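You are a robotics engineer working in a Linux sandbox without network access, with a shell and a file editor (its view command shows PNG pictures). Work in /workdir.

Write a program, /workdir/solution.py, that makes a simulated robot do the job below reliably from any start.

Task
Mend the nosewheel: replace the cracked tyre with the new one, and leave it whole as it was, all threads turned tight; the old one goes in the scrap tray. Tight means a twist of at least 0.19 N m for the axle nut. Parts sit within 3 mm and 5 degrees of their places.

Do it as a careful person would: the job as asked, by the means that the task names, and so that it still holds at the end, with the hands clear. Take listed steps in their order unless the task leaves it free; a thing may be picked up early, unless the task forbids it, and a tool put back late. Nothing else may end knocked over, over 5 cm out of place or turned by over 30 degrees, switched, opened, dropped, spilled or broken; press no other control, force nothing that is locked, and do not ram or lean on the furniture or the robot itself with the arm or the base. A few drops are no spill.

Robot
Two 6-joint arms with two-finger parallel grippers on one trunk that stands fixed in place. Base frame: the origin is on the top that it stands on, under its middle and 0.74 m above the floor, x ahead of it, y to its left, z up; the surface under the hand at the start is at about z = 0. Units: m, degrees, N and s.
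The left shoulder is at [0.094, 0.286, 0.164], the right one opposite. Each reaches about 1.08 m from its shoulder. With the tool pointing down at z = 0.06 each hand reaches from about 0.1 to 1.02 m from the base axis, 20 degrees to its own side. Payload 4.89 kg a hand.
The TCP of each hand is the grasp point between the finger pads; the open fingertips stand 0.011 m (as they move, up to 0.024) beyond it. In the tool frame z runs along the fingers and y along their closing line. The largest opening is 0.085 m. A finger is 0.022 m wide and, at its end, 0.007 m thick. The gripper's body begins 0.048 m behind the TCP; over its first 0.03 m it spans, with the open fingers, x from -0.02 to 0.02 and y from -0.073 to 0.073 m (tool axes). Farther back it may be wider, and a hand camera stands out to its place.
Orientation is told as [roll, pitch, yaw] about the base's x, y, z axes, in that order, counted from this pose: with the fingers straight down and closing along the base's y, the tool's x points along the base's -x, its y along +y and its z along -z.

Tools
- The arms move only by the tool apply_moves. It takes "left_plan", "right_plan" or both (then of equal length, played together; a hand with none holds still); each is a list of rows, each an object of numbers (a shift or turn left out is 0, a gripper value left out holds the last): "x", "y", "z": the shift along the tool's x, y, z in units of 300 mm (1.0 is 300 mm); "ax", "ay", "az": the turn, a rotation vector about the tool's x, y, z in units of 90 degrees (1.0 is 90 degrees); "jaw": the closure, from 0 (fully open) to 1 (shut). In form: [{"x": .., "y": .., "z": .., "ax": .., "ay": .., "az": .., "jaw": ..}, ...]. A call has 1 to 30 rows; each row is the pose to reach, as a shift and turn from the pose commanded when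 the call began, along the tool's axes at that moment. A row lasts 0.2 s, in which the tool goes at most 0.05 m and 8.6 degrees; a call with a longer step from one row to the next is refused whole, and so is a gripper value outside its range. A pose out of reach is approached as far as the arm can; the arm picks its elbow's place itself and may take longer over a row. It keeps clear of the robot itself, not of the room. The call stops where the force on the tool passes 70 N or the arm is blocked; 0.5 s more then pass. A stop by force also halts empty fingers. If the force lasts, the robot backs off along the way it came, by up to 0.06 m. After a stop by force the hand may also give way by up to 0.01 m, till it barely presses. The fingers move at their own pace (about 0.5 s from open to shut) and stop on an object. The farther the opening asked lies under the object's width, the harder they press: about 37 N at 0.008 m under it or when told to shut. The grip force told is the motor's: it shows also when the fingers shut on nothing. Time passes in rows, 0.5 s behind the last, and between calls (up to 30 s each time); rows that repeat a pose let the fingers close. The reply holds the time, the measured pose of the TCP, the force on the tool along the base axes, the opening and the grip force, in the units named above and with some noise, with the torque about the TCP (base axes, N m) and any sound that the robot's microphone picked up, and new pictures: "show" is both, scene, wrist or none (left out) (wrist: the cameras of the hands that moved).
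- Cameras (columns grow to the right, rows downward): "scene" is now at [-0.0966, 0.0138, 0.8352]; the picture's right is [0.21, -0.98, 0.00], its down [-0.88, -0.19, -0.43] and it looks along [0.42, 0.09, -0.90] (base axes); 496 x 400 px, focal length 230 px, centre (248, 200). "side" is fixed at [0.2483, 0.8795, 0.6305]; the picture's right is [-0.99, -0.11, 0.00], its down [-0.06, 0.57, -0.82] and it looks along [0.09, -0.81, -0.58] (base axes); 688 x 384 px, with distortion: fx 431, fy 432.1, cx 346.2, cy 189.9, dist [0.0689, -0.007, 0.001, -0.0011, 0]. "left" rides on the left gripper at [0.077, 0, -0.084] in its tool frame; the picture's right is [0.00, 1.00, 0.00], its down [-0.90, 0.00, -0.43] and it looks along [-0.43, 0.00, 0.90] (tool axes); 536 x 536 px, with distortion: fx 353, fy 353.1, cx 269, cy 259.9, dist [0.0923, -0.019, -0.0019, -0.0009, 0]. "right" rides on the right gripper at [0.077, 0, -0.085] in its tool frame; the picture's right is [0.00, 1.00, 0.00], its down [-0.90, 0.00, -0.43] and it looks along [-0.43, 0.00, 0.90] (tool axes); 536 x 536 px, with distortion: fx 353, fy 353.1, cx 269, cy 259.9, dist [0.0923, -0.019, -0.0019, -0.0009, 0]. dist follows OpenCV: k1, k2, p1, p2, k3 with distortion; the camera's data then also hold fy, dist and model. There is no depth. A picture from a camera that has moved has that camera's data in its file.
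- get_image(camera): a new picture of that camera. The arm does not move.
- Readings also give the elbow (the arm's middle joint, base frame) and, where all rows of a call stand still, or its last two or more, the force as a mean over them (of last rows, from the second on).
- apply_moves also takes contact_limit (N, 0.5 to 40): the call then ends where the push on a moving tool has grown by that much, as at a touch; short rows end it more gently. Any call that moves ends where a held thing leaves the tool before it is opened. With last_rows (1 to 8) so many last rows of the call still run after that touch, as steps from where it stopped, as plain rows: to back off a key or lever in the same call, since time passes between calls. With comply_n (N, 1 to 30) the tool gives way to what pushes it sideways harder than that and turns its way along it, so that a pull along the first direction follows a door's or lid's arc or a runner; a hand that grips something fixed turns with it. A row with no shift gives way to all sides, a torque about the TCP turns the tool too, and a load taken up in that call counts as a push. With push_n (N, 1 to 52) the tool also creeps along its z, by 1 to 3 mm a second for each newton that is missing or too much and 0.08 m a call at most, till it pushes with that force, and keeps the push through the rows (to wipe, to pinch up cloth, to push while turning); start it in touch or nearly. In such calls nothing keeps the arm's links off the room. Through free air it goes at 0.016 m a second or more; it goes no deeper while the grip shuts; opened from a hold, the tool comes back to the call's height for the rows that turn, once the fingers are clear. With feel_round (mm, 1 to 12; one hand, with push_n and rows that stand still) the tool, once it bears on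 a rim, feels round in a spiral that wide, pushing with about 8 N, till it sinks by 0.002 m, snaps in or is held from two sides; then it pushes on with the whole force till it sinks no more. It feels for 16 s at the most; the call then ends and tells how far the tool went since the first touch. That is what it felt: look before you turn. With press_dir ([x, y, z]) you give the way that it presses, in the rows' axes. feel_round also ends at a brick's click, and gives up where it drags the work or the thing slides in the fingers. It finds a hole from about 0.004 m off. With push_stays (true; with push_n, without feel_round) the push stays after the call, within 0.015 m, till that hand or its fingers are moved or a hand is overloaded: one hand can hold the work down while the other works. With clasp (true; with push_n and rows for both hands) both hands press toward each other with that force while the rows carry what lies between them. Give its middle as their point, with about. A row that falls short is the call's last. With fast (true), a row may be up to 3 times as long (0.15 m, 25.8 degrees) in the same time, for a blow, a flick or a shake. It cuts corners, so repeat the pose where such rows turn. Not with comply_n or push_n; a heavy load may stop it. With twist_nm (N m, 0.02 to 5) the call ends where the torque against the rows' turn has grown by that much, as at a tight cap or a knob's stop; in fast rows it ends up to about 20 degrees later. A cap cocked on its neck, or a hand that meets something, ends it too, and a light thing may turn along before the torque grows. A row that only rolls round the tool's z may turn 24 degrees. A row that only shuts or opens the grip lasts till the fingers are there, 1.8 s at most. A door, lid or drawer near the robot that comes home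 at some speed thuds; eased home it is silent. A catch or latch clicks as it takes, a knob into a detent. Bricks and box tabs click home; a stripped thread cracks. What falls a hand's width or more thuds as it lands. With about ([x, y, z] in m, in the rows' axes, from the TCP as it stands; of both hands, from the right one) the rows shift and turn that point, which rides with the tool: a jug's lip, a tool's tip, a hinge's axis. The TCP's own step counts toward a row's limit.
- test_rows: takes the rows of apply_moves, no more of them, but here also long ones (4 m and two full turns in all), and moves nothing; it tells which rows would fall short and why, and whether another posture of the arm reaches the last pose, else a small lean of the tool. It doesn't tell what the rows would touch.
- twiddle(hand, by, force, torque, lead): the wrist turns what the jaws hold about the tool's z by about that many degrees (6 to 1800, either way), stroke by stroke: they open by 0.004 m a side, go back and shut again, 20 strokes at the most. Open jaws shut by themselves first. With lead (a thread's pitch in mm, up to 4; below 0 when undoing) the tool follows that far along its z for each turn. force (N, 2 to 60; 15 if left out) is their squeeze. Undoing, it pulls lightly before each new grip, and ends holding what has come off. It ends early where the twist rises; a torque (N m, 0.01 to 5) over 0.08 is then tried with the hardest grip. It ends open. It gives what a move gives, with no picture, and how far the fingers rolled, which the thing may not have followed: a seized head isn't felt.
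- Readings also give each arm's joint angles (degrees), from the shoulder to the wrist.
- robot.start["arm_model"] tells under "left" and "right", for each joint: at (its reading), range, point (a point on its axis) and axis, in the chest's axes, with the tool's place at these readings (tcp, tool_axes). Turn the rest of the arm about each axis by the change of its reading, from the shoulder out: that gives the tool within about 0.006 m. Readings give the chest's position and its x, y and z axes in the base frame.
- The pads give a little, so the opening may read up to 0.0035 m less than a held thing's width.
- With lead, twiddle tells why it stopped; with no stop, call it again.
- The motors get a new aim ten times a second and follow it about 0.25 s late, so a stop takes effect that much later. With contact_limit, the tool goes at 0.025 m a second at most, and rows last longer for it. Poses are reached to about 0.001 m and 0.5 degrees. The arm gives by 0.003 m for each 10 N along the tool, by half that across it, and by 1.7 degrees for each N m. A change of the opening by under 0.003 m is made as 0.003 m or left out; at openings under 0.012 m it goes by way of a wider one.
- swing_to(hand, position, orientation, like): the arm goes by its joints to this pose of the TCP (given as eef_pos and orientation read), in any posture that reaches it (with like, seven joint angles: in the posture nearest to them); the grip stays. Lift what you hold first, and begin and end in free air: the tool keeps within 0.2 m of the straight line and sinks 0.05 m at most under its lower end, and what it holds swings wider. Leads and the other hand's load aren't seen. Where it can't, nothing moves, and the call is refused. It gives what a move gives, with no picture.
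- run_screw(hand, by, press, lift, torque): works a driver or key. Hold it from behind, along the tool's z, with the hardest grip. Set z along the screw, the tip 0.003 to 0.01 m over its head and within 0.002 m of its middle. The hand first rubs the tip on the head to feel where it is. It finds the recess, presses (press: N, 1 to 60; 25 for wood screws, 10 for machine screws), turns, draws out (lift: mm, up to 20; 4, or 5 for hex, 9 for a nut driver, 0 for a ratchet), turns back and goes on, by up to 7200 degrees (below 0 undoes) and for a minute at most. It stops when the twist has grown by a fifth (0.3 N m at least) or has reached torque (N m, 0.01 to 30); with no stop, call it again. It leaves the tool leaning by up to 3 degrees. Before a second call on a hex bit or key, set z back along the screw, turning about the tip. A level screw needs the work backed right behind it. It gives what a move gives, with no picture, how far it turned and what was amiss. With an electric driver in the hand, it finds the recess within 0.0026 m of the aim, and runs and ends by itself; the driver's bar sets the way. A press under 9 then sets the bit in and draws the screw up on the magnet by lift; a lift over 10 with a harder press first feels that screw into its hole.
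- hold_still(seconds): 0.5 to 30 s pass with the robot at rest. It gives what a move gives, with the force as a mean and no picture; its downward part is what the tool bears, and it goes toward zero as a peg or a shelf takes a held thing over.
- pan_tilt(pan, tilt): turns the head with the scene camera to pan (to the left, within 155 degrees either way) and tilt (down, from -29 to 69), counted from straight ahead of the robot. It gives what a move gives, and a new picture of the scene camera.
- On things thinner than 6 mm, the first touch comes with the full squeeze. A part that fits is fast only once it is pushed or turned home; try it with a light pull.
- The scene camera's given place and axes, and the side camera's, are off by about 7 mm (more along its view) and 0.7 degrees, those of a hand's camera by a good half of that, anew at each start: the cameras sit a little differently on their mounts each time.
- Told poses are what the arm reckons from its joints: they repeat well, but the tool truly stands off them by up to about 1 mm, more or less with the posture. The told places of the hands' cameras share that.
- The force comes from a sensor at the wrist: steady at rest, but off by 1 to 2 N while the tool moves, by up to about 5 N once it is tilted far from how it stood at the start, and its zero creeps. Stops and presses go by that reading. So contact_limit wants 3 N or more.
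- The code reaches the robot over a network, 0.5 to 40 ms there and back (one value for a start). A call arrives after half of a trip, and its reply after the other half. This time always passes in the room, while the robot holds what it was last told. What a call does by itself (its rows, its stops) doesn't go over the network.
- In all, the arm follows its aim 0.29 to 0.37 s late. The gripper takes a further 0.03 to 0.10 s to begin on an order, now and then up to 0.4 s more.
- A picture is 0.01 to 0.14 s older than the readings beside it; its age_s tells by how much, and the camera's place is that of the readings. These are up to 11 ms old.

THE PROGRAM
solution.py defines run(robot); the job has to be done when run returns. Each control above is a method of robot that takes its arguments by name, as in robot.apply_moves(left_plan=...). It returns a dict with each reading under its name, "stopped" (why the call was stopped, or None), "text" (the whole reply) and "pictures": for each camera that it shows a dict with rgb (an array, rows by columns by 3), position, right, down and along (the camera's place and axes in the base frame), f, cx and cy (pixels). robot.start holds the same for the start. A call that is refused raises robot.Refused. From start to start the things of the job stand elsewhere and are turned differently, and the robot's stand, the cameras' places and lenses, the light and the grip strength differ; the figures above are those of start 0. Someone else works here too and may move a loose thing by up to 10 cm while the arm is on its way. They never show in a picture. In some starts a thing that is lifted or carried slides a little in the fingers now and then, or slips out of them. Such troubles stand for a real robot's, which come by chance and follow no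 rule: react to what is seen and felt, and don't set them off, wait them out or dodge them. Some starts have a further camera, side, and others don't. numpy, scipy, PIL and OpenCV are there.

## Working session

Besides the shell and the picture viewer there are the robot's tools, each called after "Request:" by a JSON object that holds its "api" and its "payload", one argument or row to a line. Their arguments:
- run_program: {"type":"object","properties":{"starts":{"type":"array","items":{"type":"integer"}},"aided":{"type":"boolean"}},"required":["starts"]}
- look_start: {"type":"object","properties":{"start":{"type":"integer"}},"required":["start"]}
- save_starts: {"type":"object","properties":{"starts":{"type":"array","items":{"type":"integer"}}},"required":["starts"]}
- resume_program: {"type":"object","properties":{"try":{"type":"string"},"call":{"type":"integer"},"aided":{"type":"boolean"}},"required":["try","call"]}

Start 0 reads:
t: 0.0
left_eef_pos: [0.5881, 0.4174, 0.3153]
left_orientation: [0.0, 0.0, 0.0]
left_force: [-0.1, -0.1, -0.1]
left_moment: [0.02, -0.02, 0.0]
left_opening: 0.0852
left_finger_force: 0.0
left_joint angles: [-14.5, 2.7, 0.0, 91.9, 94.6, 90.0, -14.5]
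left_elbow: [0.081, 0.418, 0.5888]
right_eef_pos: [0.4743, -0.0201, 0.3904]
right_orientation: [-0.1, 0.0, 0.0]
right_force: [0.2, -0.2, 0.0]
right_moment: [0.03, 0.02, 0.0]
right_opening: 0.0852
right_finger_force: 0.1
right_joint angles: [30.6, 9.7, 0.0, 73.0, 82.7, 90.1, 30.6]
right_elbow: [0.118, -0.3781, 0.5831]
chest position: [0.0001, -0.0001, 0.164]
chest axes: [[1.0, -0.0002, 0.0], [0.0002, 1.0, 0.0], [0.0, 0.0, 1.0]]
head pan, tilt: [12.3, 64.5]
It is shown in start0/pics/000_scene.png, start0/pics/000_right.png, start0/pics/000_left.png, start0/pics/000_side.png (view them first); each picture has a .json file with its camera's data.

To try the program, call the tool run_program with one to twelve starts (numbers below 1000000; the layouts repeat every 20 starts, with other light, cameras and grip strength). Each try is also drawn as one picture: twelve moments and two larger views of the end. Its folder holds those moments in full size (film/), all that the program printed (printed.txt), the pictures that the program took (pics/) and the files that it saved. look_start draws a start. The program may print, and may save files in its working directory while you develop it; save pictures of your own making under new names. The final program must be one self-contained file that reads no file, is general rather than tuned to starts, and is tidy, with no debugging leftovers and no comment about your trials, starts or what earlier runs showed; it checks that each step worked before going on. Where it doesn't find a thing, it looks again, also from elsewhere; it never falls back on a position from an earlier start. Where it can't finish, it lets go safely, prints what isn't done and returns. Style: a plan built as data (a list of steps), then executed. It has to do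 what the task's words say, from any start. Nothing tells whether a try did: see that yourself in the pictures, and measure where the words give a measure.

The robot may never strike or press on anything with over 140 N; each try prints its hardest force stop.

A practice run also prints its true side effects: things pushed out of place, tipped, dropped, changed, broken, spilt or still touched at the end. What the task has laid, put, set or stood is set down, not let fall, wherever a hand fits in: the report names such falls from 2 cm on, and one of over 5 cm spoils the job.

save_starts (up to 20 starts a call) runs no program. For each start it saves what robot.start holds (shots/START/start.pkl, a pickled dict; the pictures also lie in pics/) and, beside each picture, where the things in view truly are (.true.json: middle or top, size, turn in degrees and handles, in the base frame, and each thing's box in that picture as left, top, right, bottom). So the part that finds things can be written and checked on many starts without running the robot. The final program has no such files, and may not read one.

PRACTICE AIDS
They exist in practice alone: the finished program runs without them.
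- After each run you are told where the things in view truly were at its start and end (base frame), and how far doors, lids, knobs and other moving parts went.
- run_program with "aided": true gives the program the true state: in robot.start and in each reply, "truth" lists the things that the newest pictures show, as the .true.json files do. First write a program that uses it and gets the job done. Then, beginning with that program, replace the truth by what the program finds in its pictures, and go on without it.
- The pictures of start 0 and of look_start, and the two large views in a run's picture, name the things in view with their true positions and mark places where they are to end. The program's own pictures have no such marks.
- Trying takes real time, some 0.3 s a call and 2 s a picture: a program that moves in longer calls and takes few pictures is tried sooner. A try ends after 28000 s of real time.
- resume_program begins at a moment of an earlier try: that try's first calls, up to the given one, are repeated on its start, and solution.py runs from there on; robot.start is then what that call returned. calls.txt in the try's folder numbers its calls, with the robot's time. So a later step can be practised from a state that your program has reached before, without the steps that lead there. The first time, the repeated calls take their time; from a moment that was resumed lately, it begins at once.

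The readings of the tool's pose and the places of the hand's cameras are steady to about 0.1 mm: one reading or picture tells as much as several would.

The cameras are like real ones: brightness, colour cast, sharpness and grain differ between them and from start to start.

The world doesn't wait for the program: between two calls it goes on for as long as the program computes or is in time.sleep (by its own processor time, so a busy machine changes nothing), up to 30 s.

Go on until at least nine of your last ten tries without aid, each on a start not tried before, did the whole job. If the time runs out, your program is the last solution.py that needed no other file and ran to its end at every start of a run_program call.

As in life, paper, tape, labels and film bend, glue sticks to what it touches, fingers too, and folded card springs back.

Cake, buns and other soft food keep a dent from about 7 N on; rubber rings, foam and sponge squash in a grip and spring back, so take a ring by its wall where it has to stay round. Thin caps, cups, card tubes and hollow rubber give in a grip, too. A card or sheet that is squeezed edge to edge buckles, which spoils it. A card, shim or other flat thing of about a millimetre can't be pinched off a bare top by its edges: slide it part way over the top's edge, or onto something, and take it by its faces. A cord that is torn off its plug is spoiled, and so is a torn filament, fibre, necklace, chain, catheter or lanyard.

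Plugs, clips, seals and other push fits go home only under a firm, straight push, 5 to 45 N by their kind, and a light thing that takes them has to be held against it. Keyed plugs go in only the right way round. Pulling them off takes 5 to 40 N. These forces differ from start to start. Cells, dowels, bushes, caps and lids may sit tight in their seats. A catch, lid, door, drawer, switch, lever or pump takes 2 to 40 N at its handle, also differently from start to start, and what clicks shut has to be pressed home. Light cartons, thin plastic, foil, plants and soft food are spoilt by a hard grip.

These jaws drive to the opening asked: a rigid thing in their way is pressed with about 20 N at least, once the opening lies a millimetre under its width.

```bash
cd /workdir; ls -laR . | head -60; cat start0/pics/*.json; nproc; free -g; python3 -V; python3 -c "import cv2, scipy, numpy; print(cv2.__version__, scipy.__version__, numpy.__version__)"
```

```text
.:
total 16
drwxr-xr-x  4 agent agent 4096 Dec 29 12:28 .
drwxr-xr-x 22 root  root  4096 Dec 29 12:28 ..
drwxr-xr-x  2 agent agent 4096 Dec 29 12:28 pics
drwxr-xr-x  3 agent agent 4096 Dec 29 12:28 start0

./pics:
total 8
drwxr-xr-x 2 agent agent 4096 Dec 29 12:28 .
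drwxr-xr-x 4 agent agent 4096 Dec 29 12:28 ..

./start0:
total 12
drwxr-xr-x 3 agent agent 4096 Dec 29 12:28 .
drwxr-xr-x 4 agent agent 4096 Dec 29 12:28 ..
drwxr-xr-x 2 agent agent 4096 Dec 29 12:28 pics

./start0/pics:
total 1388
drwxr-xr-x 2 agent agent   4096 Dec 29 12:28 .
drwxr-xr-x 3 agent agent   4096 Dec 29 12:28 ..
-rw-r--r-- 1 agent agent    271 Jan  1  1970 000_left.json
-rw-r--r-- 1 agent agent 351627 Jan  1  1970 000_left.png
-rw-r--r-- 1 agent agent    276 Jan  1  1970 000_right.json
-rw-r--r-- 1 agent agent 361867 Jan  1  1970 000_right.png
-rw-r--r-- 1 agent agent    198 Jan  1  1970 000_scene.json
-rw-r--r-- 1 agent agent 299638 Jan  1  1970 000_scene.png
-rw-r--r-- 1 agent agent    276 Jan  1  1970 000_side.json
-rw-r--r-- 1 agent agent 375754 Jan  1  1970 000_side.png
{"position": [0.5114, 0.4179, 0.3993], "right": [0.0005, 1.0, -0.0006], "down": [0.9028, -0.0002, 0.43], "along": [0.43, -0.0007, -0.9028], "f": 353.0, "cx": 269.0, "cy": 259.9, "fy": 353.1, "dist": [0.0923, -0.019, -0.0019, -0.0009, 0], "model": "radial", "age_s": 0.03}{"position": [0.3978, -0.0199, 0.4762], "right": [0.0007, 1.0, -0.0019], "down": [0.9031, 0.0002, 0.4295], "along": [0.4295, -0.0021, -0.9031], "f": 353.0, "cx": 269.0, "cy": 259.9, "fy": 353.1, "dist": [0.0923, -0.019, -0.0019, -0.0009, 0], "model": "radial", "age_s": 0.035}{"position": [-0.0966, 0.0138, 0.8352], "right": [0.212, -0.9773, 0.0], "down": [-0.8818, -0.1913, -0.4311], "along": [0.4213, 0.0914, -0.9023], "f": 229.8, "cx": 248.0, "cy": 200.0, "age_s": 0.046}{"position": [0.2483, 0.8795, 0.6305], "right": [-0.9939, -0.1103, 0.0], "down": [-0.0637, 0.5736, -0.8166], "along": [0.0901, -0.8117, -0.5771], "f": 431.0, "cx": 346.2, "cy": 189.9, "fy": 432.1, "dist": [0.0689, -0.007, 0.001, -0.0011, 0], "model": "radial",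 "age_s": 0.087}2
               total        used        free      shared  buff/cache   available
Mem:               3           0           3           0           0           3
Swap:              0           0           0
Python 3.13.15
4.12.0 1.16.1 2.3.5
```

View /workdir/start0/pics/000_scene.png

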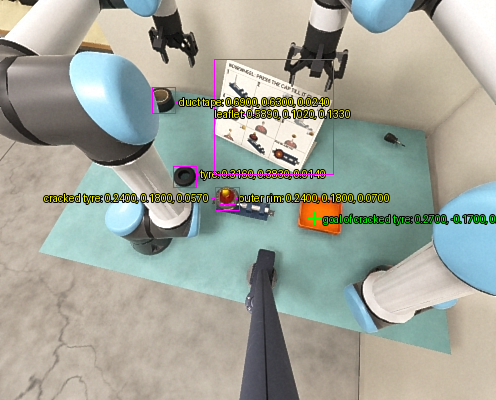

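View /workdir/start0/pics/000_right.png

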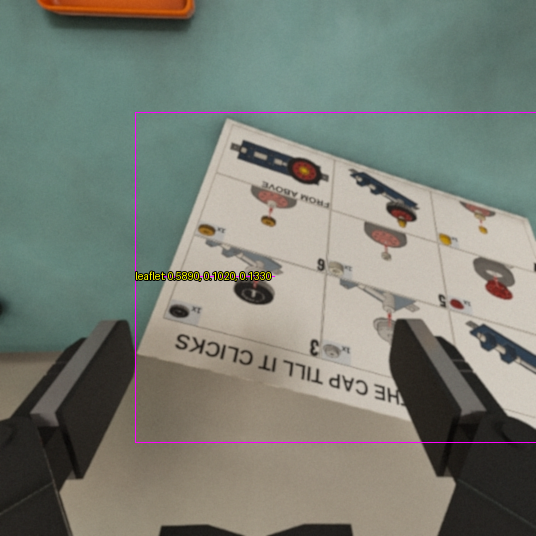

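View /workdir/start0/pics/000_left.png

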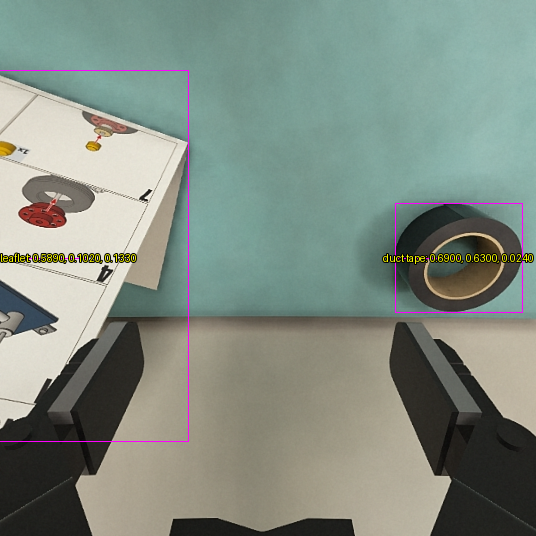

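View /workdir/start0/pics/000_side.png

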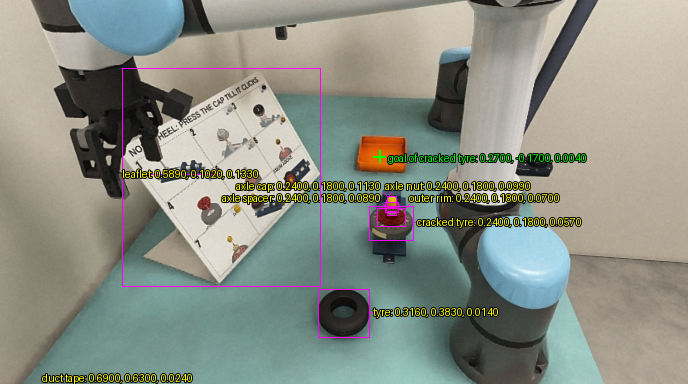

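Request:
{"api": "save_starts", "payload": {
  "starts": [0,1,2,3,4,5,6,7,8,9,10,11,12,13,14,15,16,17,18,19]
}}

```text
shots/0: start.pkl, pics/000_scene.true.json, pics/000_right.true.json, pics/000_left.true.json, pics/000_side.true.json
shots/1: start.pkl, pics/000_scene.true.json, pics/000_right.true.json, pics/000_left.true.json, pics/000_side.true.json
shots/2: start.pkl, pics/000_scene.true.json, pics/000_right.true.json, pics/000_left.true.json, pics/000_side.true.json
shots/3: start.pkl, pics/000_scene.true.json, pics/000_right.true.json, pics/000_left.true.json, pics/000_side.true.json
shots/4: start.pkl, pics/000_scene.true.json, pics/000_right.true.json, pics/000_left.true.json, pics/000_side.true.json
shots/5: start.pkl, pics/000_scene.true.json, pics/000_right.true.json, pics/000_left.true.json, pics/000_side.true.json
shots/6: start.pkl, pics/000_scene.true.json, pics/000_right.true.json, pics/000_left.true.json, pics/000_side.true.json
shots/7: start.pkl, pics/000_scene.true.json, pics/000_right.true.json, pics/000_left.true.json, pics/000_side.true.json
shots/8: start.pkl, pics/000_scene.true.json, pics/000_right.true.json, pics/000_left.true.json, pics/000_side.true.json
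shots/9: start.pkl, pics/000_scene.true.json, pics/000_right.true.json, pics/000_left.true.json, pics/000_side.true.json
shots/10: start.pkl, pics/000_scene.true.json, pics/000_right.true.json, pics/000_left.true.json, pics/000_side.true.json
shots/11: start.pkl, pics/000_scene.true.json, pics/000_right.true.json, pics/000_left.true.json, pics/000_side.true.json
shots/12: start.pkl, pics/000_scene.true.json, pics/000_right.true.json, pics/000_left.true.json, pics/000_side.true.json
shots/13: start.pkl, pics/000_scene.true.json, pics/000_right.true.json, pics/000_left.true.json, pics/000_side.true.json
shots/14: start.pkl, pics/000_scene.true.json, pics/000_right.true.json, pics/000_left.true.json, pics/000_side.true.json
shots/15: start.pkl, pics/000_scene.true.json, pics/000_right.true.json, pics/000_left.true.json, pics/000_side.true.json
shots/16: start.pkl, pics/000_scene.true.json, pics/000_right.true.json, pics/000_left.true.json, pics/000_side.true.json
shots/17: start.pkl, pics/000_scene.true.json, pics/000_right.true.json, pics/000_left.true.json, pics/000_side.true.json
shots/18: start.pkl, pics/000_scene.true.json, pics/000_right.true.json, pics/000_left.true.json, pics/000_side.true.json
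shots/19: start.pkl, pics/000_scene.true.json, pics/000_right.true.json, pics/000_left.true.json, pics/000_side.true.json
```

```bash
cd /workdir; ls shots/0 shots/0/pics shots/1/pics; for f in shots/0/pics/*.true.json; do echo $f; cat $f; echo; done; python3 -c "
import pickle
d=pickle.load(open('shots/0/start.pkl','rb'))
for k,v in d.items():
    if k=='pictures':
        for c,p in v.items(): print(c,{kk:(vv if kk!='rgb' else vv.shape) for kk,vv in p.items()})
    else: print(k,':',v)
"
```

```text
shots/0:
pics
start.pkl

shots/0/pics:
000_left.json
000_left.png
000_left.true.json
000_right.json
000_right.png
000_right.true.json
000_scene.json
000_scene.png
000_scene.true.json
000_side.json
000_side.png
000_side.true.json

shots/1/pics:
000_left.json
000_left.png
000_left.true.json
000_right.json
000_right.png
000_right.true.json
000_scene.json
000_scene.png
000_scene.true.json
000_side.json
000_side.png
000_side.true.json
shots/0/pics/000_left.true.json
{"time_s": 0.0, "things": [{"name": "tyre", "centre": [0.316, 0.383, 0.014], "size": [0.09, 0.09, 0.028], "yaw": 31.0, "tilt": 0, "foot_top_z": [0.0, 0.028]}, {"name": "outer rim", "centre": [0.24, 0.18, 0.07], "size": [0.058, 0.058, 0.027], "yaw": -90.0, "tilt": 0, "foot_top_z": [0.057, 0.084]}, {"name": "axle spacer", "centre": [0.24, 0.18, 0.089], "size": [0.018, 0.018, 0.01], "yaw": -90.0, "tilt": 0, "foot_top_z": [0.084, 0.094]}, {"name": "axle nut", "centre": [0.24, 0.18, 0.099], "size": [0.027, 0.027, 0.01], "yaw": -90.0, "tilt": 0, "foot_top_z": [0.094, 0.104]}, {"name": "axle cap", "centre": [0.24, 0.18, 0.113], "size": [0.019, 0.018, 0.015], "yaw": -90.0, "tilt": 0, "foot_top_z": [0.106, 0.121]}, {"name": "cracked tyre", "centre": [0.24, 0.18, 0.057], "size": [0.09, 0.09, 0.028], "yaw": -90.0, "tilt": 0,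 "foot_top_z": [0.043, 0.071]}, {"name": "scrap tray", "top": [0.27, -0.17, 0.004], "size": [0.14, 0.12], "yaw": -90.0}, {"name": "leaflet", "centre": [0.589, 0.102, 0.133], "size": [0.42, 0.193, 0.265], "yaw": -108.0, "tilt": 0, "foot_top_z": [0.0, 0.265], "box": [-15, 70, 188, 441]}, {"name": "duct tape", "centre": [0.69, 0.63, 0.024], "size": [0.115, 0.115, 0.048], "yaw": -78.0, "tilt": 0, "foot_top_z": [0.0, 0.048], "box": [395, 203, 522, 312]}]}
shots/0/pics/000_right.true.json
{"time_s": 0.0, "things": [{"name": "tyre", "centre": [0.316, 0.383, 0.014], "size": [0.09, 0.09, 0.028], "yaw": 31.0, "tilt": 0, "foot_top_z": [0.0, 0.028]}, {"name": "outer rim", "centre": [0.24, 0.18, 0.07], "size": [0.058, 0.058, 0.027], "yaw": -90.0, "tilt": 0, "foot_top_z": [0.057, 0.084]}, {"name": "axle spacer", "centre": [0.24, 0.18, 0.089], "size": [0.018, 0.018, 0.01], "yaw": -90.0, "tilt": 0, "foot_top_z": [0.084, 0.094]}, {"name": "axle nut", "centre": [0.24, 0.18, 0.099], "size": [0.027, 0.027, 0.01], "yaw": -90.0, "tilt": 0, "foot_top_z": [0.094, 0.104]}, {"name": "axle cap", "centre": [0.24, 0.18, 0.113], "size": [0.019, 0.018, 0.015], "yaw": -90.0, "tilt": 0, "foot_top_z": [0.106, 0.121]}, {"name": "cracked tyre", "centre": [0.24, 0.18, 0.057], "size": [0.09, 0.09, 0.028], "yaw": -90.0, "tilt": 0, "foot_top_z": [0.043, 0.071]}, {"name": "scrap tray", "top": [0.27, -0.17, 0.004], "size": [0.14, 0.12], "yaw": -90.0}, {"name": "leaflet", "centre": [0.589, 0.102, 0.133], "size": [0.42, 0.193, 0.265], "yaw": -108.0, "tilt": 0, "foot_top_z": [0.0, 0.265], "box": [135, 112, 550, 442]}, {"name": "duct tape", "centre": [0.69, 0.63, 0.024], "size": [0.115, 0.115, 0.048], "yaw": -78.0, "tilt": 0, "foot_top_z": [0.0, 0.048]}]}
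shots/0/pics/000_scene.true.json
{"time_s": 0.0, "things": [{"name": "tyre", "centre": [0.316, 0.383, 0.014], "size": [0.09, 0.09, 0.028], "yaw": 31.0, "tilt": 0, "foot_top_z": [0.0, 0.028], "box": [173, 166, 196, 187]}, {"name": "outer rim", "centre": [0.24, 0.18, 0.07], "size": [0.058, 0.058, 0.027], "yaw": -90.0, "tilt": 0, "foot_top_z": [0.057, 0.084], "box": [219, 189, 235, 204]}, {"name": "axle spacer", "centre": [0.24, 0.18, 0.089], "size": [0.018, 0.018, 0.01], "yaw": -90.0, "tilt": 0, "foot_top_z": [0.084, 0.094]}, {"name": "axle nut", "centre": [0.24, 0.18, 0.099], "size": [0.027, 0.027, 0.01], "yaw": -90.0, "tilt": 0, "foot_top_z": [0.094, 0.104]}, {"name": "axle cap", "centre": [0.24, 0.18, 0.113], "size": [0.019, 0.018, 0.015], "yaw": -90.0, "tilt": 0, "foot_top_z": [0.106, 0.121]}, {"name": "cracked tyre", "centre": [0.24, 0.18, 0.057], "size": [0.09, 0.09, 0.028], "yaw": -90.0, "tilt": 0, "foot_top_z": [0.043, 0.071], "box": [215, 187, 239, 210]}, {"name": "scrap tray", "top": [0.27, -0.17, 0.004], "size": [0.14, 0.12], "yaw": -90.0}, {"name": "leaflet", "centre": [0.589, 0.102, 0.133], "size": [0.42, 0.193, 0.265], "yaw": -108.0, "tilt": 0, "foot_top_z": [0.0, 0.265], "box": [214, 59, 333, 174]}, {"name": "duct tape", "centre": [0.69, 0.63, 0.024], "size": [0.115, 0.115, 0.048], "yaw": -78.0, "tilt": 0, "foot_top_z": [0.0, 0.048], "box": [152, 87, 175, 113]}]}
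shots/0/pics/000_side.true.json
{"time_s": 0.0, "things": [{"name": "tyre", "centre": [0.316, 0.383, 0.014], "size": [0.09, 0.09, 0.028], "yaw": 31.0, "tilt": 0, "foot_top_z": [0.0, 0.028], "box": [318, 289, 369, 337]}, {"name": "outer rim", "centre": [0.24, 0.18, 0.07], "size": [0.058, 0.058, 0.027], "yaw": -90.0, "tilt": 0, "foot_top_z": [0.057, 0.084], "box": [377, 208, 405, 226]}, {"name": "axle spacer", "centre": [0.24, 0.18, 0.089], "size": [0.018, 0.018, 0.01], "yaw": -90.0, "tilt": 0, "foot_top_z": [0.084, 0.094], "box": [387, 211, 396, 215]}, {"name": "axle nut", "centre": [0.24, 0.18, 0.099], "size": [0.027, 0.027, 0.01], "yaw": -90.0, "tilt": 0, "foot_top_z": [0.094, 0.104], "box": [385, 202, 398, 212]}, {"name": "axle cap", "centre": [0.24, 0.18, 0.113], "size": [0.019, 0.018, 0.015], "yaw": -90.0, "tilt": 0, "foot_top_z": [0.106, 0.121], "box": [387, 196, 396, 207]}, {"name": "cracked tyre", "centre": [0.24, 0.18, 0.057], "size": [0.09, 0.09, 0.028], "yaw": -90.0, "tilt": 0, "foot_top_z": [0.043, 0.071], "box": [369, 206, 413, 240]}, {"name": "scrap tray", "top": [0.27, -0.17, 0.004], "size": [0.14, 0.12], "yaw": -90.0}, {"name": "leaflet", "centre": [0.589, 0.102, 0.133], "size": [0.42, 0.193, 0.265], "yaw": -108.0, "tilt": 0, "foot_top_z": [0.0, 0.265], "box": [122, 68, 320, 286]}, {"name": "duct tape", "centre": [0.69, 0.63, 0.024], "size": [0.115, 0.115, 0.048], "yaw": -78.0, "tilt": 0, "foot_top_z": [0.0, 0.048], "box": [42, 387, 72, 391]}]}
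stopped : None
text : t: 0.0
left_eef_pos: [0.5881, 0.4174, 0.3153]
left_orientation: [0.0, 0.0, 0.0]
left_force: [-0.1, -0.1, -0.1]
left_moment: [0.02, -0.02, 0.0]
left_opening: 0.0852
left_finger_force: 0.0
left_joint angles: [-14.5, 2.7, 0.0, 91.9, 94.6, 90.0, -14.5]
left_elbow: [0.081, 0.418, 0.5888]
right_eef_pos: [0.4743, -0.0201, 0.3904]
right_orientation: [-0.1, 0.0, 0.0]
right_force: [0.2, -0.2, 0.0]
right_moment: [0.03, 0.02, 0.0]
right_opening: 0.0852
right_finger_force: 0.1
right_joint angles: [30.6, 9.7, 0.0, 73.0, 82.7, 90.1, 30.6]
right_elbow: [0.118, -0.3781, 0.5831]
chest position: [0.0001, -0.0001, 0.164]
chest axes: [[1.0, -0.0002, 0.0], [0.0002, 1.0, 0.0], [0.0, 0.0, 1.0]]
head pan, tilt: [12.3, 64.5]
t : 0.0
left_eef_pos : [0.5881, 0.4174, 0.3153]
left_orientation : [0.0, 0.0, 0.0]
left_force : [-0.1, -0.1, -0.1]
left_moment : [0.02, -0.02, 0.0]
left_opening : 0.0852
left_finger_force : 0.0
left_joint angles : [-14.5, 2.7, 0.0, 91.9, 94.6, 90.0, -14.5]
left_elbow : [0.081, 0.418, 0.5888]
right_eef_pos : [0.4743, -0.0201, 0.3904]
right_orientation : [-0.1, 0.0, 0.0]
right_force : [0.2, -0.2, 0.0]
right_moment : [0.03, 0.02, 0.0]
right_opening : 0.0852
right_finger_force : 0.1
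right_joint angles : [30.6, 9.7, 0.0, 73.0, 82.7, 90.1, 30.6]
right_elbow : [0.118, -0.3781, 0.5831]
chest position : [0.0001, -0.0001, 0.164]
chest axes : [[1.0, -0.0002, 0.0], [0.0002, 1.0, 0.0], [0.0, 0.0, 1.0]]
head pan, tilt : [12.3, 64.5]
scene {'position': array([-0.0966,  0.0138,  0.8352]), 'right': array([ 0.212 , -0.9773,  0.    ]), 'down': array([-0.8818, -0.1913, -0.4311]), 'along': array([ 0.4213,  0.0914, -0.9023]), 'f': 229.8, 'cx': 248.0, 'cy': 200.0, 'age_s': 0.046, 'rgb': (400, 496, 3)}
right {'position': array([ 0.3978, -0.0199,  0.4762]), 'right': array([ 7.0e-04,  1.0e+00, -1.9e-03]), 'down': array([9.031e-01, 2.000e-04, 4.295e-01]), 'along': array([ 0.4295, -0.0021, -0.9031]), 'f': 353.0, 'cx': 269.0, 'cy': 259.9, 'fy': 353.1, 'dist': array([ 0.0923, -0.019 , -0.0019, -0.0009,  0.    ]), 'model': 'radial', 'age_s': 0.035, 'rgb': (536, 536, 3)}
left {'position': array([0.5114, 0.4179, 0.3993]), 'right': array([ 5.e-04,  1.e+00, -6.e-04]), 'down': array([ 9.028e-01, -2.000e-04,  4.300e-01]), 'along': array([ 4.300e-01, -7.000e-04, -9.028e-01]), 'f': 353.0, 'cx': 269.0, 'cy': 259.9, 'fy': 353.1, 'dist': array([ 0.0923, -0.019 , -0.0019, -0.0009,  0.    ]), 'model': 'radial', 'age_s': 0.03, 'rgb': (536, 536, 3)}
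side {'position': array([0.2483, 0.8795, 0.6305]), 'right': array([-0.9939, -0.1103,  0.    ]), 'down': array([-0.0637,  0.5736, -0.8166]), 'along': array([ 0.0901, -0.8117, -0.5771]), 'f': 431.0, 'cx': 346.2, 'cy': 189.9, 'fy': 432.1, 'dist': array([ 0.0689, -0.007 ,  0.001 , -0.0011,  0.    ]), 'model': 'radial', 'age_s': 0.087, 'rgb': (384, 688, 3)}
arm_model : {'left': {'at': [-14.47, 2.68, 0.01, 91.9, 94.61, 89.98, -14.49], 'range': [[-170.0, 170.0], [-95.0, 112.0], [0.0, 0.0], [2.0, 164.0], [-66.0, 273.0], [-170.0, 170.0], [-175.0, 175.0]], 'point': [[0.06, 0.42, 0.0], [0.0945, 0.2864, 0.0], [0.0945, 0.2864, 0.0], [0.081, 0.4182, 0.4246], [0.4594, 0.5158, 0.3932], [0.4911, 0.3928, 0.3932], [0.588, 0.4178, 0.2933]], 'axis': [[0.0, 0.0, -1.0], [-0.2498, 0.9683, 0.0], [0.0, 0.0, 0.0], [-0.2498, 0.9683, 0.0], [0.2498, -0.9683, 0.0], [0.9683, 0.2498, 0.0004], [-0.0005, 0.0003, 1.0]], 'slides': [False, False, False, False, False, False, False], 'tcp': [0.588, 0.4177, 0.1512], 'tool_axes': [[-1.0, 0.0004, -0.0005], [0.0004, 1.0, -0.0003], [0.0005, -0.0003, -1.0]]}, 'right': {'at': [30.55, 9.68, 0.0, 73.04, 82.68, 90.06, 30.58], 'range': [[-170.0, 170.0], [-95.0, 112.0], [0.0, 0.0], [2.0, 164.0], [-66.0, 273.0], [-170.0, 170.0], [-175.0, 175.0]], 'point': [[0.06, -0.42, 0.0], [-0.0102, -0.3012, 0.0], [-0.0102, -0.3012, 0.0], [0.118, -0.3777, 0.419], [0.4528, -0.18, 0.4687], [0.3883, -0.0706, 0.4687], [0.4744, -0.0199, 0.3686]], 'axis': [[0.0, 0.0, 1.0], [-0.5083, 0.8612, 0.0], [0.0, 0.0, 0.0], [-0.5083, 0.8612, 0.0], [0.5083, -0.8612, 0.0], [-0.8612, -0.5083, 0.0007], [0.0, -0.0012, -1.0]], 'slides': [False, False, False, False, False, False, False], 'tcp': [0.4744, -0.0201, 0.2266], 'tool_axes': [[-1.0, 0.0005, 0.0], [0.0005, 1.0, -0.0012], [0.0, -0.0012, -1.0]]}}
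```

```bash
cd /workdir; python3 -c "
import json,pickle
for s in range(20):
    d=pickle.load(open(f'shots/{s}/start.pkl','rb'))
    t=json.load(open(f'shots/{s}/pics/000_scene.true.json'))
    print(s,list(d['pictures']),d['left_eef_pos'],d['right_eef_pos'],d['head pan, tilt'],d['chest position'], d['left_orientation'], d['right_orientation'])
    for th in t['things']:
        print('    ',th['name'],th.get('centre',th.get('top')),th['size'],th['yaw'],th.get('foot_top_z'))
" | head -130
python3 -c "
from PIL import Image
W=Image.new('RGB',(496*4,400*3))
for s in range(12):
    W.paste(Image.open(f'/workdir/shots/{s}/pics/000_scene.png'),((s%4)*496,(s//4)*400))
W.save('/workdir/m1.png')
W=Image.new('RGB',(496*4,400*2))
for s in range(8):
    W.paste(Image.open(f'/workdir/shots/{s+12}/pics/000_scene.png'),((s%4)*496,(s//4)*400))
W.save('/workdir/m2.png')
"
```

```text
0 ['scene', 'right', 'left', 'side'] [0.5881, 0.4174, 0.3153] [0.4743, -0.0201, 0.3904] [12.3, 64.5] [0.0001, -0.0001, 0.164] [0.0, 0.0, 0.0] [-0.1, 0.0, 0.0]
     tyre [0.316, 0.383, 0.014] [0.09, 0.09, 0.028] 31.0 [0.0, 0.028]
     outer rim [0.24, 0.18, 0.07] [0.058, 0.058, 0.027] -90.0 [0.057, 0.084]
     axle spacer [0.24, 0.18, 0.089] [0.018, 0.018, 0.01] -90.0 [0.084, 0.094]
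     axle nut [0.24, 0.18, 0.099] [0.027, 0.027, 0.01] -90.0 [0.094, 0.104]
     axle cap [0.24, 0.18, 0.113] [0.019, 0.018, 0.015] -90.0 [0.106, 0.121]
     cracked tyre [0.24, 0.18, 0.057] [0.09, 0.09, 0.028] -90.0 [0.043, 0.071]
     scrap tray [0.27, -0.17, 0.004] [0.14, 0.12] -90.0 None
     leaflet [0.589, 0.102, 0.133] [0.42, 0.193, 0.265] -108.0 [0.0, 0.265]
     duct tape [0.69, 0.63, 0.024] [0.115, 0.115, 0.048] -78.0 [0.0, 0.048]
1 ['scene', 'right', 'left', 'side'] [0.4431, 0.4313, 0.3742] [0.4668, -0.0859, 0.385] [15.2, 65.9] [0.0001, -0.0001, 0.164] [-0.1, -0.1, 0.0] [0.0, 0.0, 0.0]
     tyre [0.255, 0.4, 0.014] [0.09, 0.09, 0.028] -91.0 [0.0, 0.028]
     outer rim [0.24, 0.18, 0.07] [0.058, 0.058, 0.027] -90.0 [0.057, 0.084]
     axle nut [0.24, 0.18, 0.099] [0.027, 0.027, 0.01] -90.0 [0.094, 0.104]
     axle cap [0.24, 0.18, 0.113] [0.019, 0.018, 0.015] -90.0 [0.106, 0.121]
     cracked tyre [0.24, 0.18, 0.057] [0.09, 0.09, 0.028] -90.0 [0.043, 0.071]
     scrap tray [0.27, -0.17, 0.004] [0.14, 0.12] -90.0 None
     leaflet [0.551, 0.153, 0.133] [0.42, 0.193, 0.265] -96.0 [0.0, 0.265]
     scrap tray [0.27, -0.17, 0.015] [0.15, 0.13, 0.03] -90.0 [0.0, 0.03]
2 ['scene', 'right', 'left', 'side'] [0.561, -0.0191, 0.3156] [0.4481, -0.443, 0.3355] [-8.9, 68.8] [0.0001, 0.0, 0.164] [0.0, -0.1, 0.1] [0.0, 0.0, -0.1]
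     tyre [0.156, 0.201, 0.014] [0.09, 0.09, 0.028] -95.0 [0.0, 0.028]
     outer rim [0.24, -0.02, 0.07] [0.058, 0.058, 0.027] -90.0 [0.057, 0.084]
     axle nut [0.24, -0.02, 0.099] [0.027, 0.027, 0.01] -90.0 [0.094, 0.104]
     axle cap [0.24, -0.02, 0.113] [0.019, 0.018, 0.015] -90.0 [0.106, 0.121]
     cracked tyre [0.24, -0.02, 0.057] [0.09, 0.09, 0.028] -90.0 [0.043, 0.071]
     scrap tray [0.27, -0.37, 0.004] [0.14, 0.12] -90.0 None
     leaflet [0.569, -0.19, 0.133] [0.42, 0.193, 0.265] -79.0 [0.0, 0.265]
     scrap tray [0.27, -0.37, 0.015] [0.15, 0.13, 0.03] -90.0 [0.0, 0.03]
3 ['scene', 'right', 'left', 'side'] [0.463, 0.4993, 0.3284] [0.3859, 0.0446, 0.3049] [13.7, 64.5] [0.0, 0.0002, 0.1639] [0.0, 0.0, 0.0] [0.0, 0.0, 0.0]
     tyre [0.367, 0.219, 0.014] [0.09, 0.09, 0.028] -69.0 [0.0, 0.028]
     outer rim [0.24, 0.23, 0.07] [0.058, 0.058, 0.027] -90.0 [0.057, 0.084]
     axle nut [0.24, 0.23, 0.099] [0.027, 0.027, 0.01] -90.0 [0.094, 0.104]
     axle cap [0.24, 0.23, 0.113] [0.019, 0.018, 0.015] -90.0 [0.106, 0.121]
     cracked tyre [0.24, 0.23, 0.057] [0.09, 0.09, 0.028] -90.0 [0.043, 0.071]
     scrap tray [0.27, -0.12, 0.004] [0.14, 0.12] -90.0 None
     leaflet [0.587, 0.084, 0.133] [0.42, 0.193, 0.265] -92.0 [0.0, 0.265]
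     scrap tray [0.27, -0.12, 0.015] [0.15, 0.13, 0.03] -90.0 [0.0, 0.03]
     duct tape [0.69, 0.68, 0.024] [0.115, 0.115, 0.048] -78.0 [0.0, 0.048]
4 ['scene', 'right', 'left', 'side'] [0.5044, 0.3511, 0.3521] [0.4624, -0.1073, 0.392] [4.0, 59.0] [0.0, 0.0001, 0.1639] [0.0, 0.0, 0.0] [0.0, 0.0, -0.1]
     tyre [0.292, 0.189, 0.014] [0.09, 0.09, 0.028] 9.0 [0.0, 0.028]
     outer rim [0.19, 0.13, 0.07] [0.058, 0.058, 0.027] -90.0 [0.057, 0.084]
     axle nut [0.19, 0.13, 0.099] [0.027, 0.027, 0.01] -90.0 [0.094, 0.104]
     axle cap [0.19, 0.13, 0.113] [0.019, 0.018, 0.015] -90.0 [0.106, 0.121]
     cracked tyre [0.19, 0.13, 0.057] [0.09, 0.09, 0.028] -90.0 [0.043, 0.071]
     scrap tray [0.22, -0.22, 0.004] [0.14, 0.12] -90.0 None
     leaflet [0.517, -0.069, 0.133] [0.42, 0.193, 0.265] -81.0 [0.0, 0.265]
     duct tape [0.64, 0.58, 0.024] [0.115, 0.115, 0.048] -78.0 [0.0, 0.048]
5 ['scene', 'right', 'left', 'side'] [0.5272, 0.5381, 0.3697] [0.3853, 0.0544, 0.3982] [11.0, 68.7] [0.0001, -0.0, 0.1641] [0.0, 0.0, -0.1] [0.0, 0.0, -0.2]
     tyre [0.112, 0.262, 0.014] [0.09, 0.09, 0.028] 124.0 [0.0, 0.028]
     outer rim [0.24, 0.23, 0.07] [0.058, 0.058, 0.027] -90.0 [0.057, 0.084]
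     axle nut [0.24, 0.23, 0.099] [0.027, 0.027, 0.01] -90.0 [0.094, 0.104]
     axle cap [0.24, 0.23, 0.113] [0.019, 0.018, 0.015] -90.0 [0.106, 0.121]
     cracked tyre [0.24, 0.23, 0.057] [0.09, 0.09, 0.028] -90.0 [0.043, 0.071]
     scrap tray [0.27, -0.12, 0.004] [0.14, 0.12] -90.0 None
     leaflet [0.511, 0.25, 0.133] [0.42, 0.193, 0.265] -93.0 [0.0, 0.265]
     duct tape [0.69, 0.68, 0.024] [0.115, 0.115, 0.048] -78.0 [0.0, 0.048]
     scrap tray [0.27, -0.12, 0.015] [0.15, 0.13, 0.03] -90.0 [0.0, 0.03]
6 ['scene', 'right', 'left', 'side'] [0.4727, 0.4489, 0.3124] [0.5574, -0.0662, 0.3177] [12.5, 66.6] [-0.0001, 0.0001, 0.1639] [0.0, -0.1, 0.0] [0.0, 0.0, 0.0]
     tyre [0.215, 0.325, 0.014] [0.09, 0.09, 0.028] 142.0 [0.0, 0.028]
     outer rim [0.24, 0.18, 0.07] [0.058, 0.058, 0.027] -90.0 [0.057, 0.084]
     axle nut [0.24, 0.18, 0.099] [0.027, 0.027, 0.01] -90.0 [0.094, 0.104]
     axle cap [0.24, 0.18, 0.113] [0.019, 0.018, 0.015] -90.0 [0.106, 0.121]
     cracked tyre [0.24, 0.18, 0.057] [0.09, 0.09, 0.028] -90.0 [0.043, 0.071]
     scrap tray [0.27, -0.17, 0.004] [0.14, 0.12] -90.0 None
     leaflet [0.538, 0.014, 0.133] [0.42, 0.193, 0.265] -93.0 [0.0, 0.265]
     duct tape [0.69, 0.63, 0.024] [0.115, 0.115, 0.048] -78.0 [0.0, 0.048]
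     scrap tray [0.27, -0.17, 0.015] [0.15, 0.13, 0.03] -90.0 [0.0, 0.03]
7 ['scene', 'right', 'left', 'side'] [0.5271, 0.1917, 0.338] [0.5473, -0.3642, 0.3987] [13.8, 64.7] [-0.0002, -0.0, 0.164] [0.0, 0.0, 0.0] [0.0, -0.1, 0.1]
     tyre [0.18, 0.288, 0.014] [0.09, 0.09, 0.028] 14.0 [0.0, 0.028]
     outer rim [0.24, 0.08, 0.07] [0.058, 0.058, 0.027] -90.0 [0.057, 0.084]
     axle nut [0.24, 0.08, 0.099] [0.027, 0.027, 0.01] -90.0 [0.094, 0.104]
     axle cap [0.24, 0.08, 0.113] [0.019, 0.018, 0.015] -90.0 [0.106, 0.121]
     cracked tyre [0.24, 0.08, 0.057] [0.09, 0.09, 0.028] -90.0 [0.043, 0.071]
     scrap tray [0.27, -0.27, 0.004] [0.14, 0.12] -90.0 None
     leaflet [0.557, -0.115, 0.133] [0.42, 0.193, 0.265] -102.0 [0.0, 0.265]
8 ['scene', 'right', 'left', 'side'] [0.6514, 0.4602, 0.3134] [0.4659, -0.0917, 0.3847] [18.8, 68.8] [0.0, -0.0, 0.1639] [0.0, 0.0, 0.0] [0.0, -0.1, 0.0]
     tyre [0.276, 0.341, 0.014] [0.09, 0.09, 0.028] 62.0 [0.0, 0.028]
     outer rim [0.24, 0.18, 0.07] [0.058, 0.058, 0.027] -90.0 [0.057, 0.084]
     axle nut [0.24, 0.18, 0.099] [0.027, 0.027, 0.01] -90.0 [0.094, 0.104]
     axle cap [0.24, 0.18, 0.113] [0.019, 0.018, 0.015] -90.0 [0.106, 0.121]
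     cracked tyre [0.24, 0.18, 0.057] [0.09, 0.09, 0.028] -90.0 [0.043, 0.071]
     scrap tray [0.27, -0.17, 0.004] [0.14, 0.12] -90.0 None
     leaflet [0.519, -0.007, 0.133] [0.42, 0.193, 0.265] -77.0 [0.0, 0.265]
     duct tape [0.69, 0.63, 0.024] [0.115, 0.115, 0.048] -78.0 [0.0, 0.048]
     scrap tray [0.27, -0.17, 0.015] [0.15, 0.13, 0.03] -90.0 [0.0, 0.03]
9 ['scene', 'right', 'left', 'side'] [0.4435, 0.5099, 0.3256] [0.4734, 0.0359, 0.3901] [14.9, 64.0] [-0.0, 0.0001, 0.1641] [0.1, -0.1, 0.0] [0.0, 0.0, 0.0]
     tyre [0.372, 0.411, 0.014] [0.09, 0.09, 0.028] -157.0 [0.0, 0.028]
     outer rim [0.19, 0.23, 0.07] [0.058, 0.058, 0.027] -90.0 [0.057, 0.084]
     axle nut [0.19, 0.23, 0.099] [0.027, 0.027, 0.01] -90.0 [0.094, 0.104]
     axle cap [0.19, 0.23, 0.113] [0.019, 0.018, 0.015] -90.0 [0.106, 0.121]
     cracked tyre [0.19, 0.23, 0.057] [0.09, 0.09, 0.028] -90.0 [0.043, 0.071]
     scrap tray [0.22, -0.12, 0.004] [0.14, 0.12] -90.0 None
     leaflet [0.478, 0.018, 0.133] [0.42, 0.193, 0.265] -92.0 [0.0, 0.265]
     duct tape [0.64, 0.68, 0.024] [0.115, 0.115, 0.048] -78.0 [0.0, 0.048]
10 ['scene', 'right', 'left', 'side'] [0.4292, 0.4286, 0.351] [0.5559, -0.0766, 0.3418] [6.6, 61.6] [-0.0, 0.0002, 0.1641] [0.0, 0.0, 0.0] [0.0, -0.1, 0.0]
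     tyre [0.477, 0.29, 0.014] [0.09, 0.09, 0.028] 143.0 [0.0, 0.028]
     outer rim [0.24, 0.18, 0.07] [0.058, 0.058, 0.027] -90.0 [0.057, 0.084]
     axle nut [0.24, 0.18, 0.099] [0.027, 0.027, 0.01] -90.0 [0.094, 0.104]
     axle cap [0.24, 0.18, 0.113] [0.019, 0.018, 0.015] -90.0 [0.106, 0.121]
     cracked tyre [0.24, 0.18, 0.057] [0.09, 0.09, 0.028] -90.0 [0.043, 0.071]
     scrap tray [0.27, -0.17, 0.004] [0.14, 0.12] -90.0 None
     leaflet [0.526, -0.025, 0.133] [0.42, 0.193, 0.265] -75.0 [0.0, 0.265]
     scrap tray [0.27, -0.17, 0.015] [0.15, 0.13, 0.03] -90.0 [0.0, 0.03]
11 ['scene', 'right', 'left', 'side'] [0.4616, 0.1119, 0.3804] [0.6213, -0.3337, 0.298] [-4.9, 65.4] [-0.0, -0.0001, 0.1641] [-0.1, -0.1, 0.0] [0.0, 0.0, 0.0]
     tyre [0.353, 0.258, 0.014] [0.09, 0.09, 0.028] 9.0 [0.0, 0.028]
     outer rim [0.24, 0.08, 0.07] [0.058, 0.058, 0.027] -90.0 [0.057, 0.084]
     axle spacer [0.24, 0.08, 0.089] [0.018, 0.018, 0.01] -90.0 [0.084, 0.094]
     axle nut [0.24, 0.08, 0.099] [0.027, 0.027, 0.01] -90.0 [0.094, 0.104]
     axle cap [0.24, 0.08, 0.113] [0.019, 0.018, 0.015] -90.0 [0.106, 0.121]
     cracked tyre [0.24, 0.08, 0.057] [0.09, 0.09, 0.028] -90.0 [0.043, 0.071]
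     scrap tray [0.27, -0.27, 0.004] [0.14, 0.12] -90.0 None
     leaflet [0.534, -0.094, 0.133] [0.42, 0.193, 0.265] -96.0 [0.0, 0.265]
     stubby screwdriver [0.69, -0.56, 0.017] [0.095, 0.036, 0.033] -110.0 [0.0, 0.033]
12 ['scene', 'right', 'left', 'side'] [0.5245, 0.4001, 0.3303] [0.5548, -0.0871, 0.3075] [4.1, 71.5] [-0.0001, 0.0, 0.1642] [0.1, -0.1, 0.4] [0.0, 0.0, 0.0]
     tyre [0.141, 0.267, 0.014] [0.09, 0.09, 0.028] 50.0 [0.0, 0.028]
     outer rim [0.14, 0.13, 0.07] [0.058, 0.058, 0.027] -90.0 [0.057, 0.084]
     axle spacer [0.14, 0.13, 0.089] [0.018, 0.018, 0.01] -90.0 [0.084, 0.094]
     axle nut [0.14, 0.13, 0.099] [0.027, 0.027, 0.01] -90.0 [0.094, 0.104]
     axle cap [0.14, 0.13, 0.113] [0.019, 0.018, 0.015] -90.0 [0.106, 0.121]
     cracked tyre [0.14, 0.13, 0.057] [0.09, 0.09, 0.028] -90.0 [0.043, 0.071]
     scrap tray [0.17, -0.22, 0.004] [0.14, 0.12] -90.0 None
     leaflet [0.451, 0.125, 0.133] [0.42, 0.193, 0.265] -93.0 [0.0, 0.265]
     duct tape [0.59, 0.58, 0.024] [0.115, 0.115, 0.048] -78.0 [0.0, 0.048]
13 ['scene', 'right', 'left', 'side'] [0.4664, 0.4111, 0.3575] [0.5593, -0.0492, 0.3328] [-1.2, 65.1] [-0.0001, -0.0001, 0.1641] [-0.1, 0.0, 0.0] [-0.1, 0.0, -0.1]
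     tyre [0.35, 0.258, 0.014] [0.09, 0.09, 0.028] -32.0 [0.0, 0.028]
     outer rim [0.24, 0.18, 0.07] [0.058, 0.058, 0.027] -90.0 [0.057, 0.084]
     axle nut [0.24, 0.18, 0.099] [0.027, 0.027, 0.01] -90.0 [0.094, 0.104]
     axle cap [0.24, 0.18, 0.113] [0.019, 0.018, 0.015] -90.0 [0.106, 0.121]
     cracked tyre [0.24, 0.18, 0.057] [0.09, 0.09, 0.028] -90.0 [0.043, 0.071]
     scrap tray [0.27, -0.17, 0.004] [0.14, 0.12] -90.0 None
```

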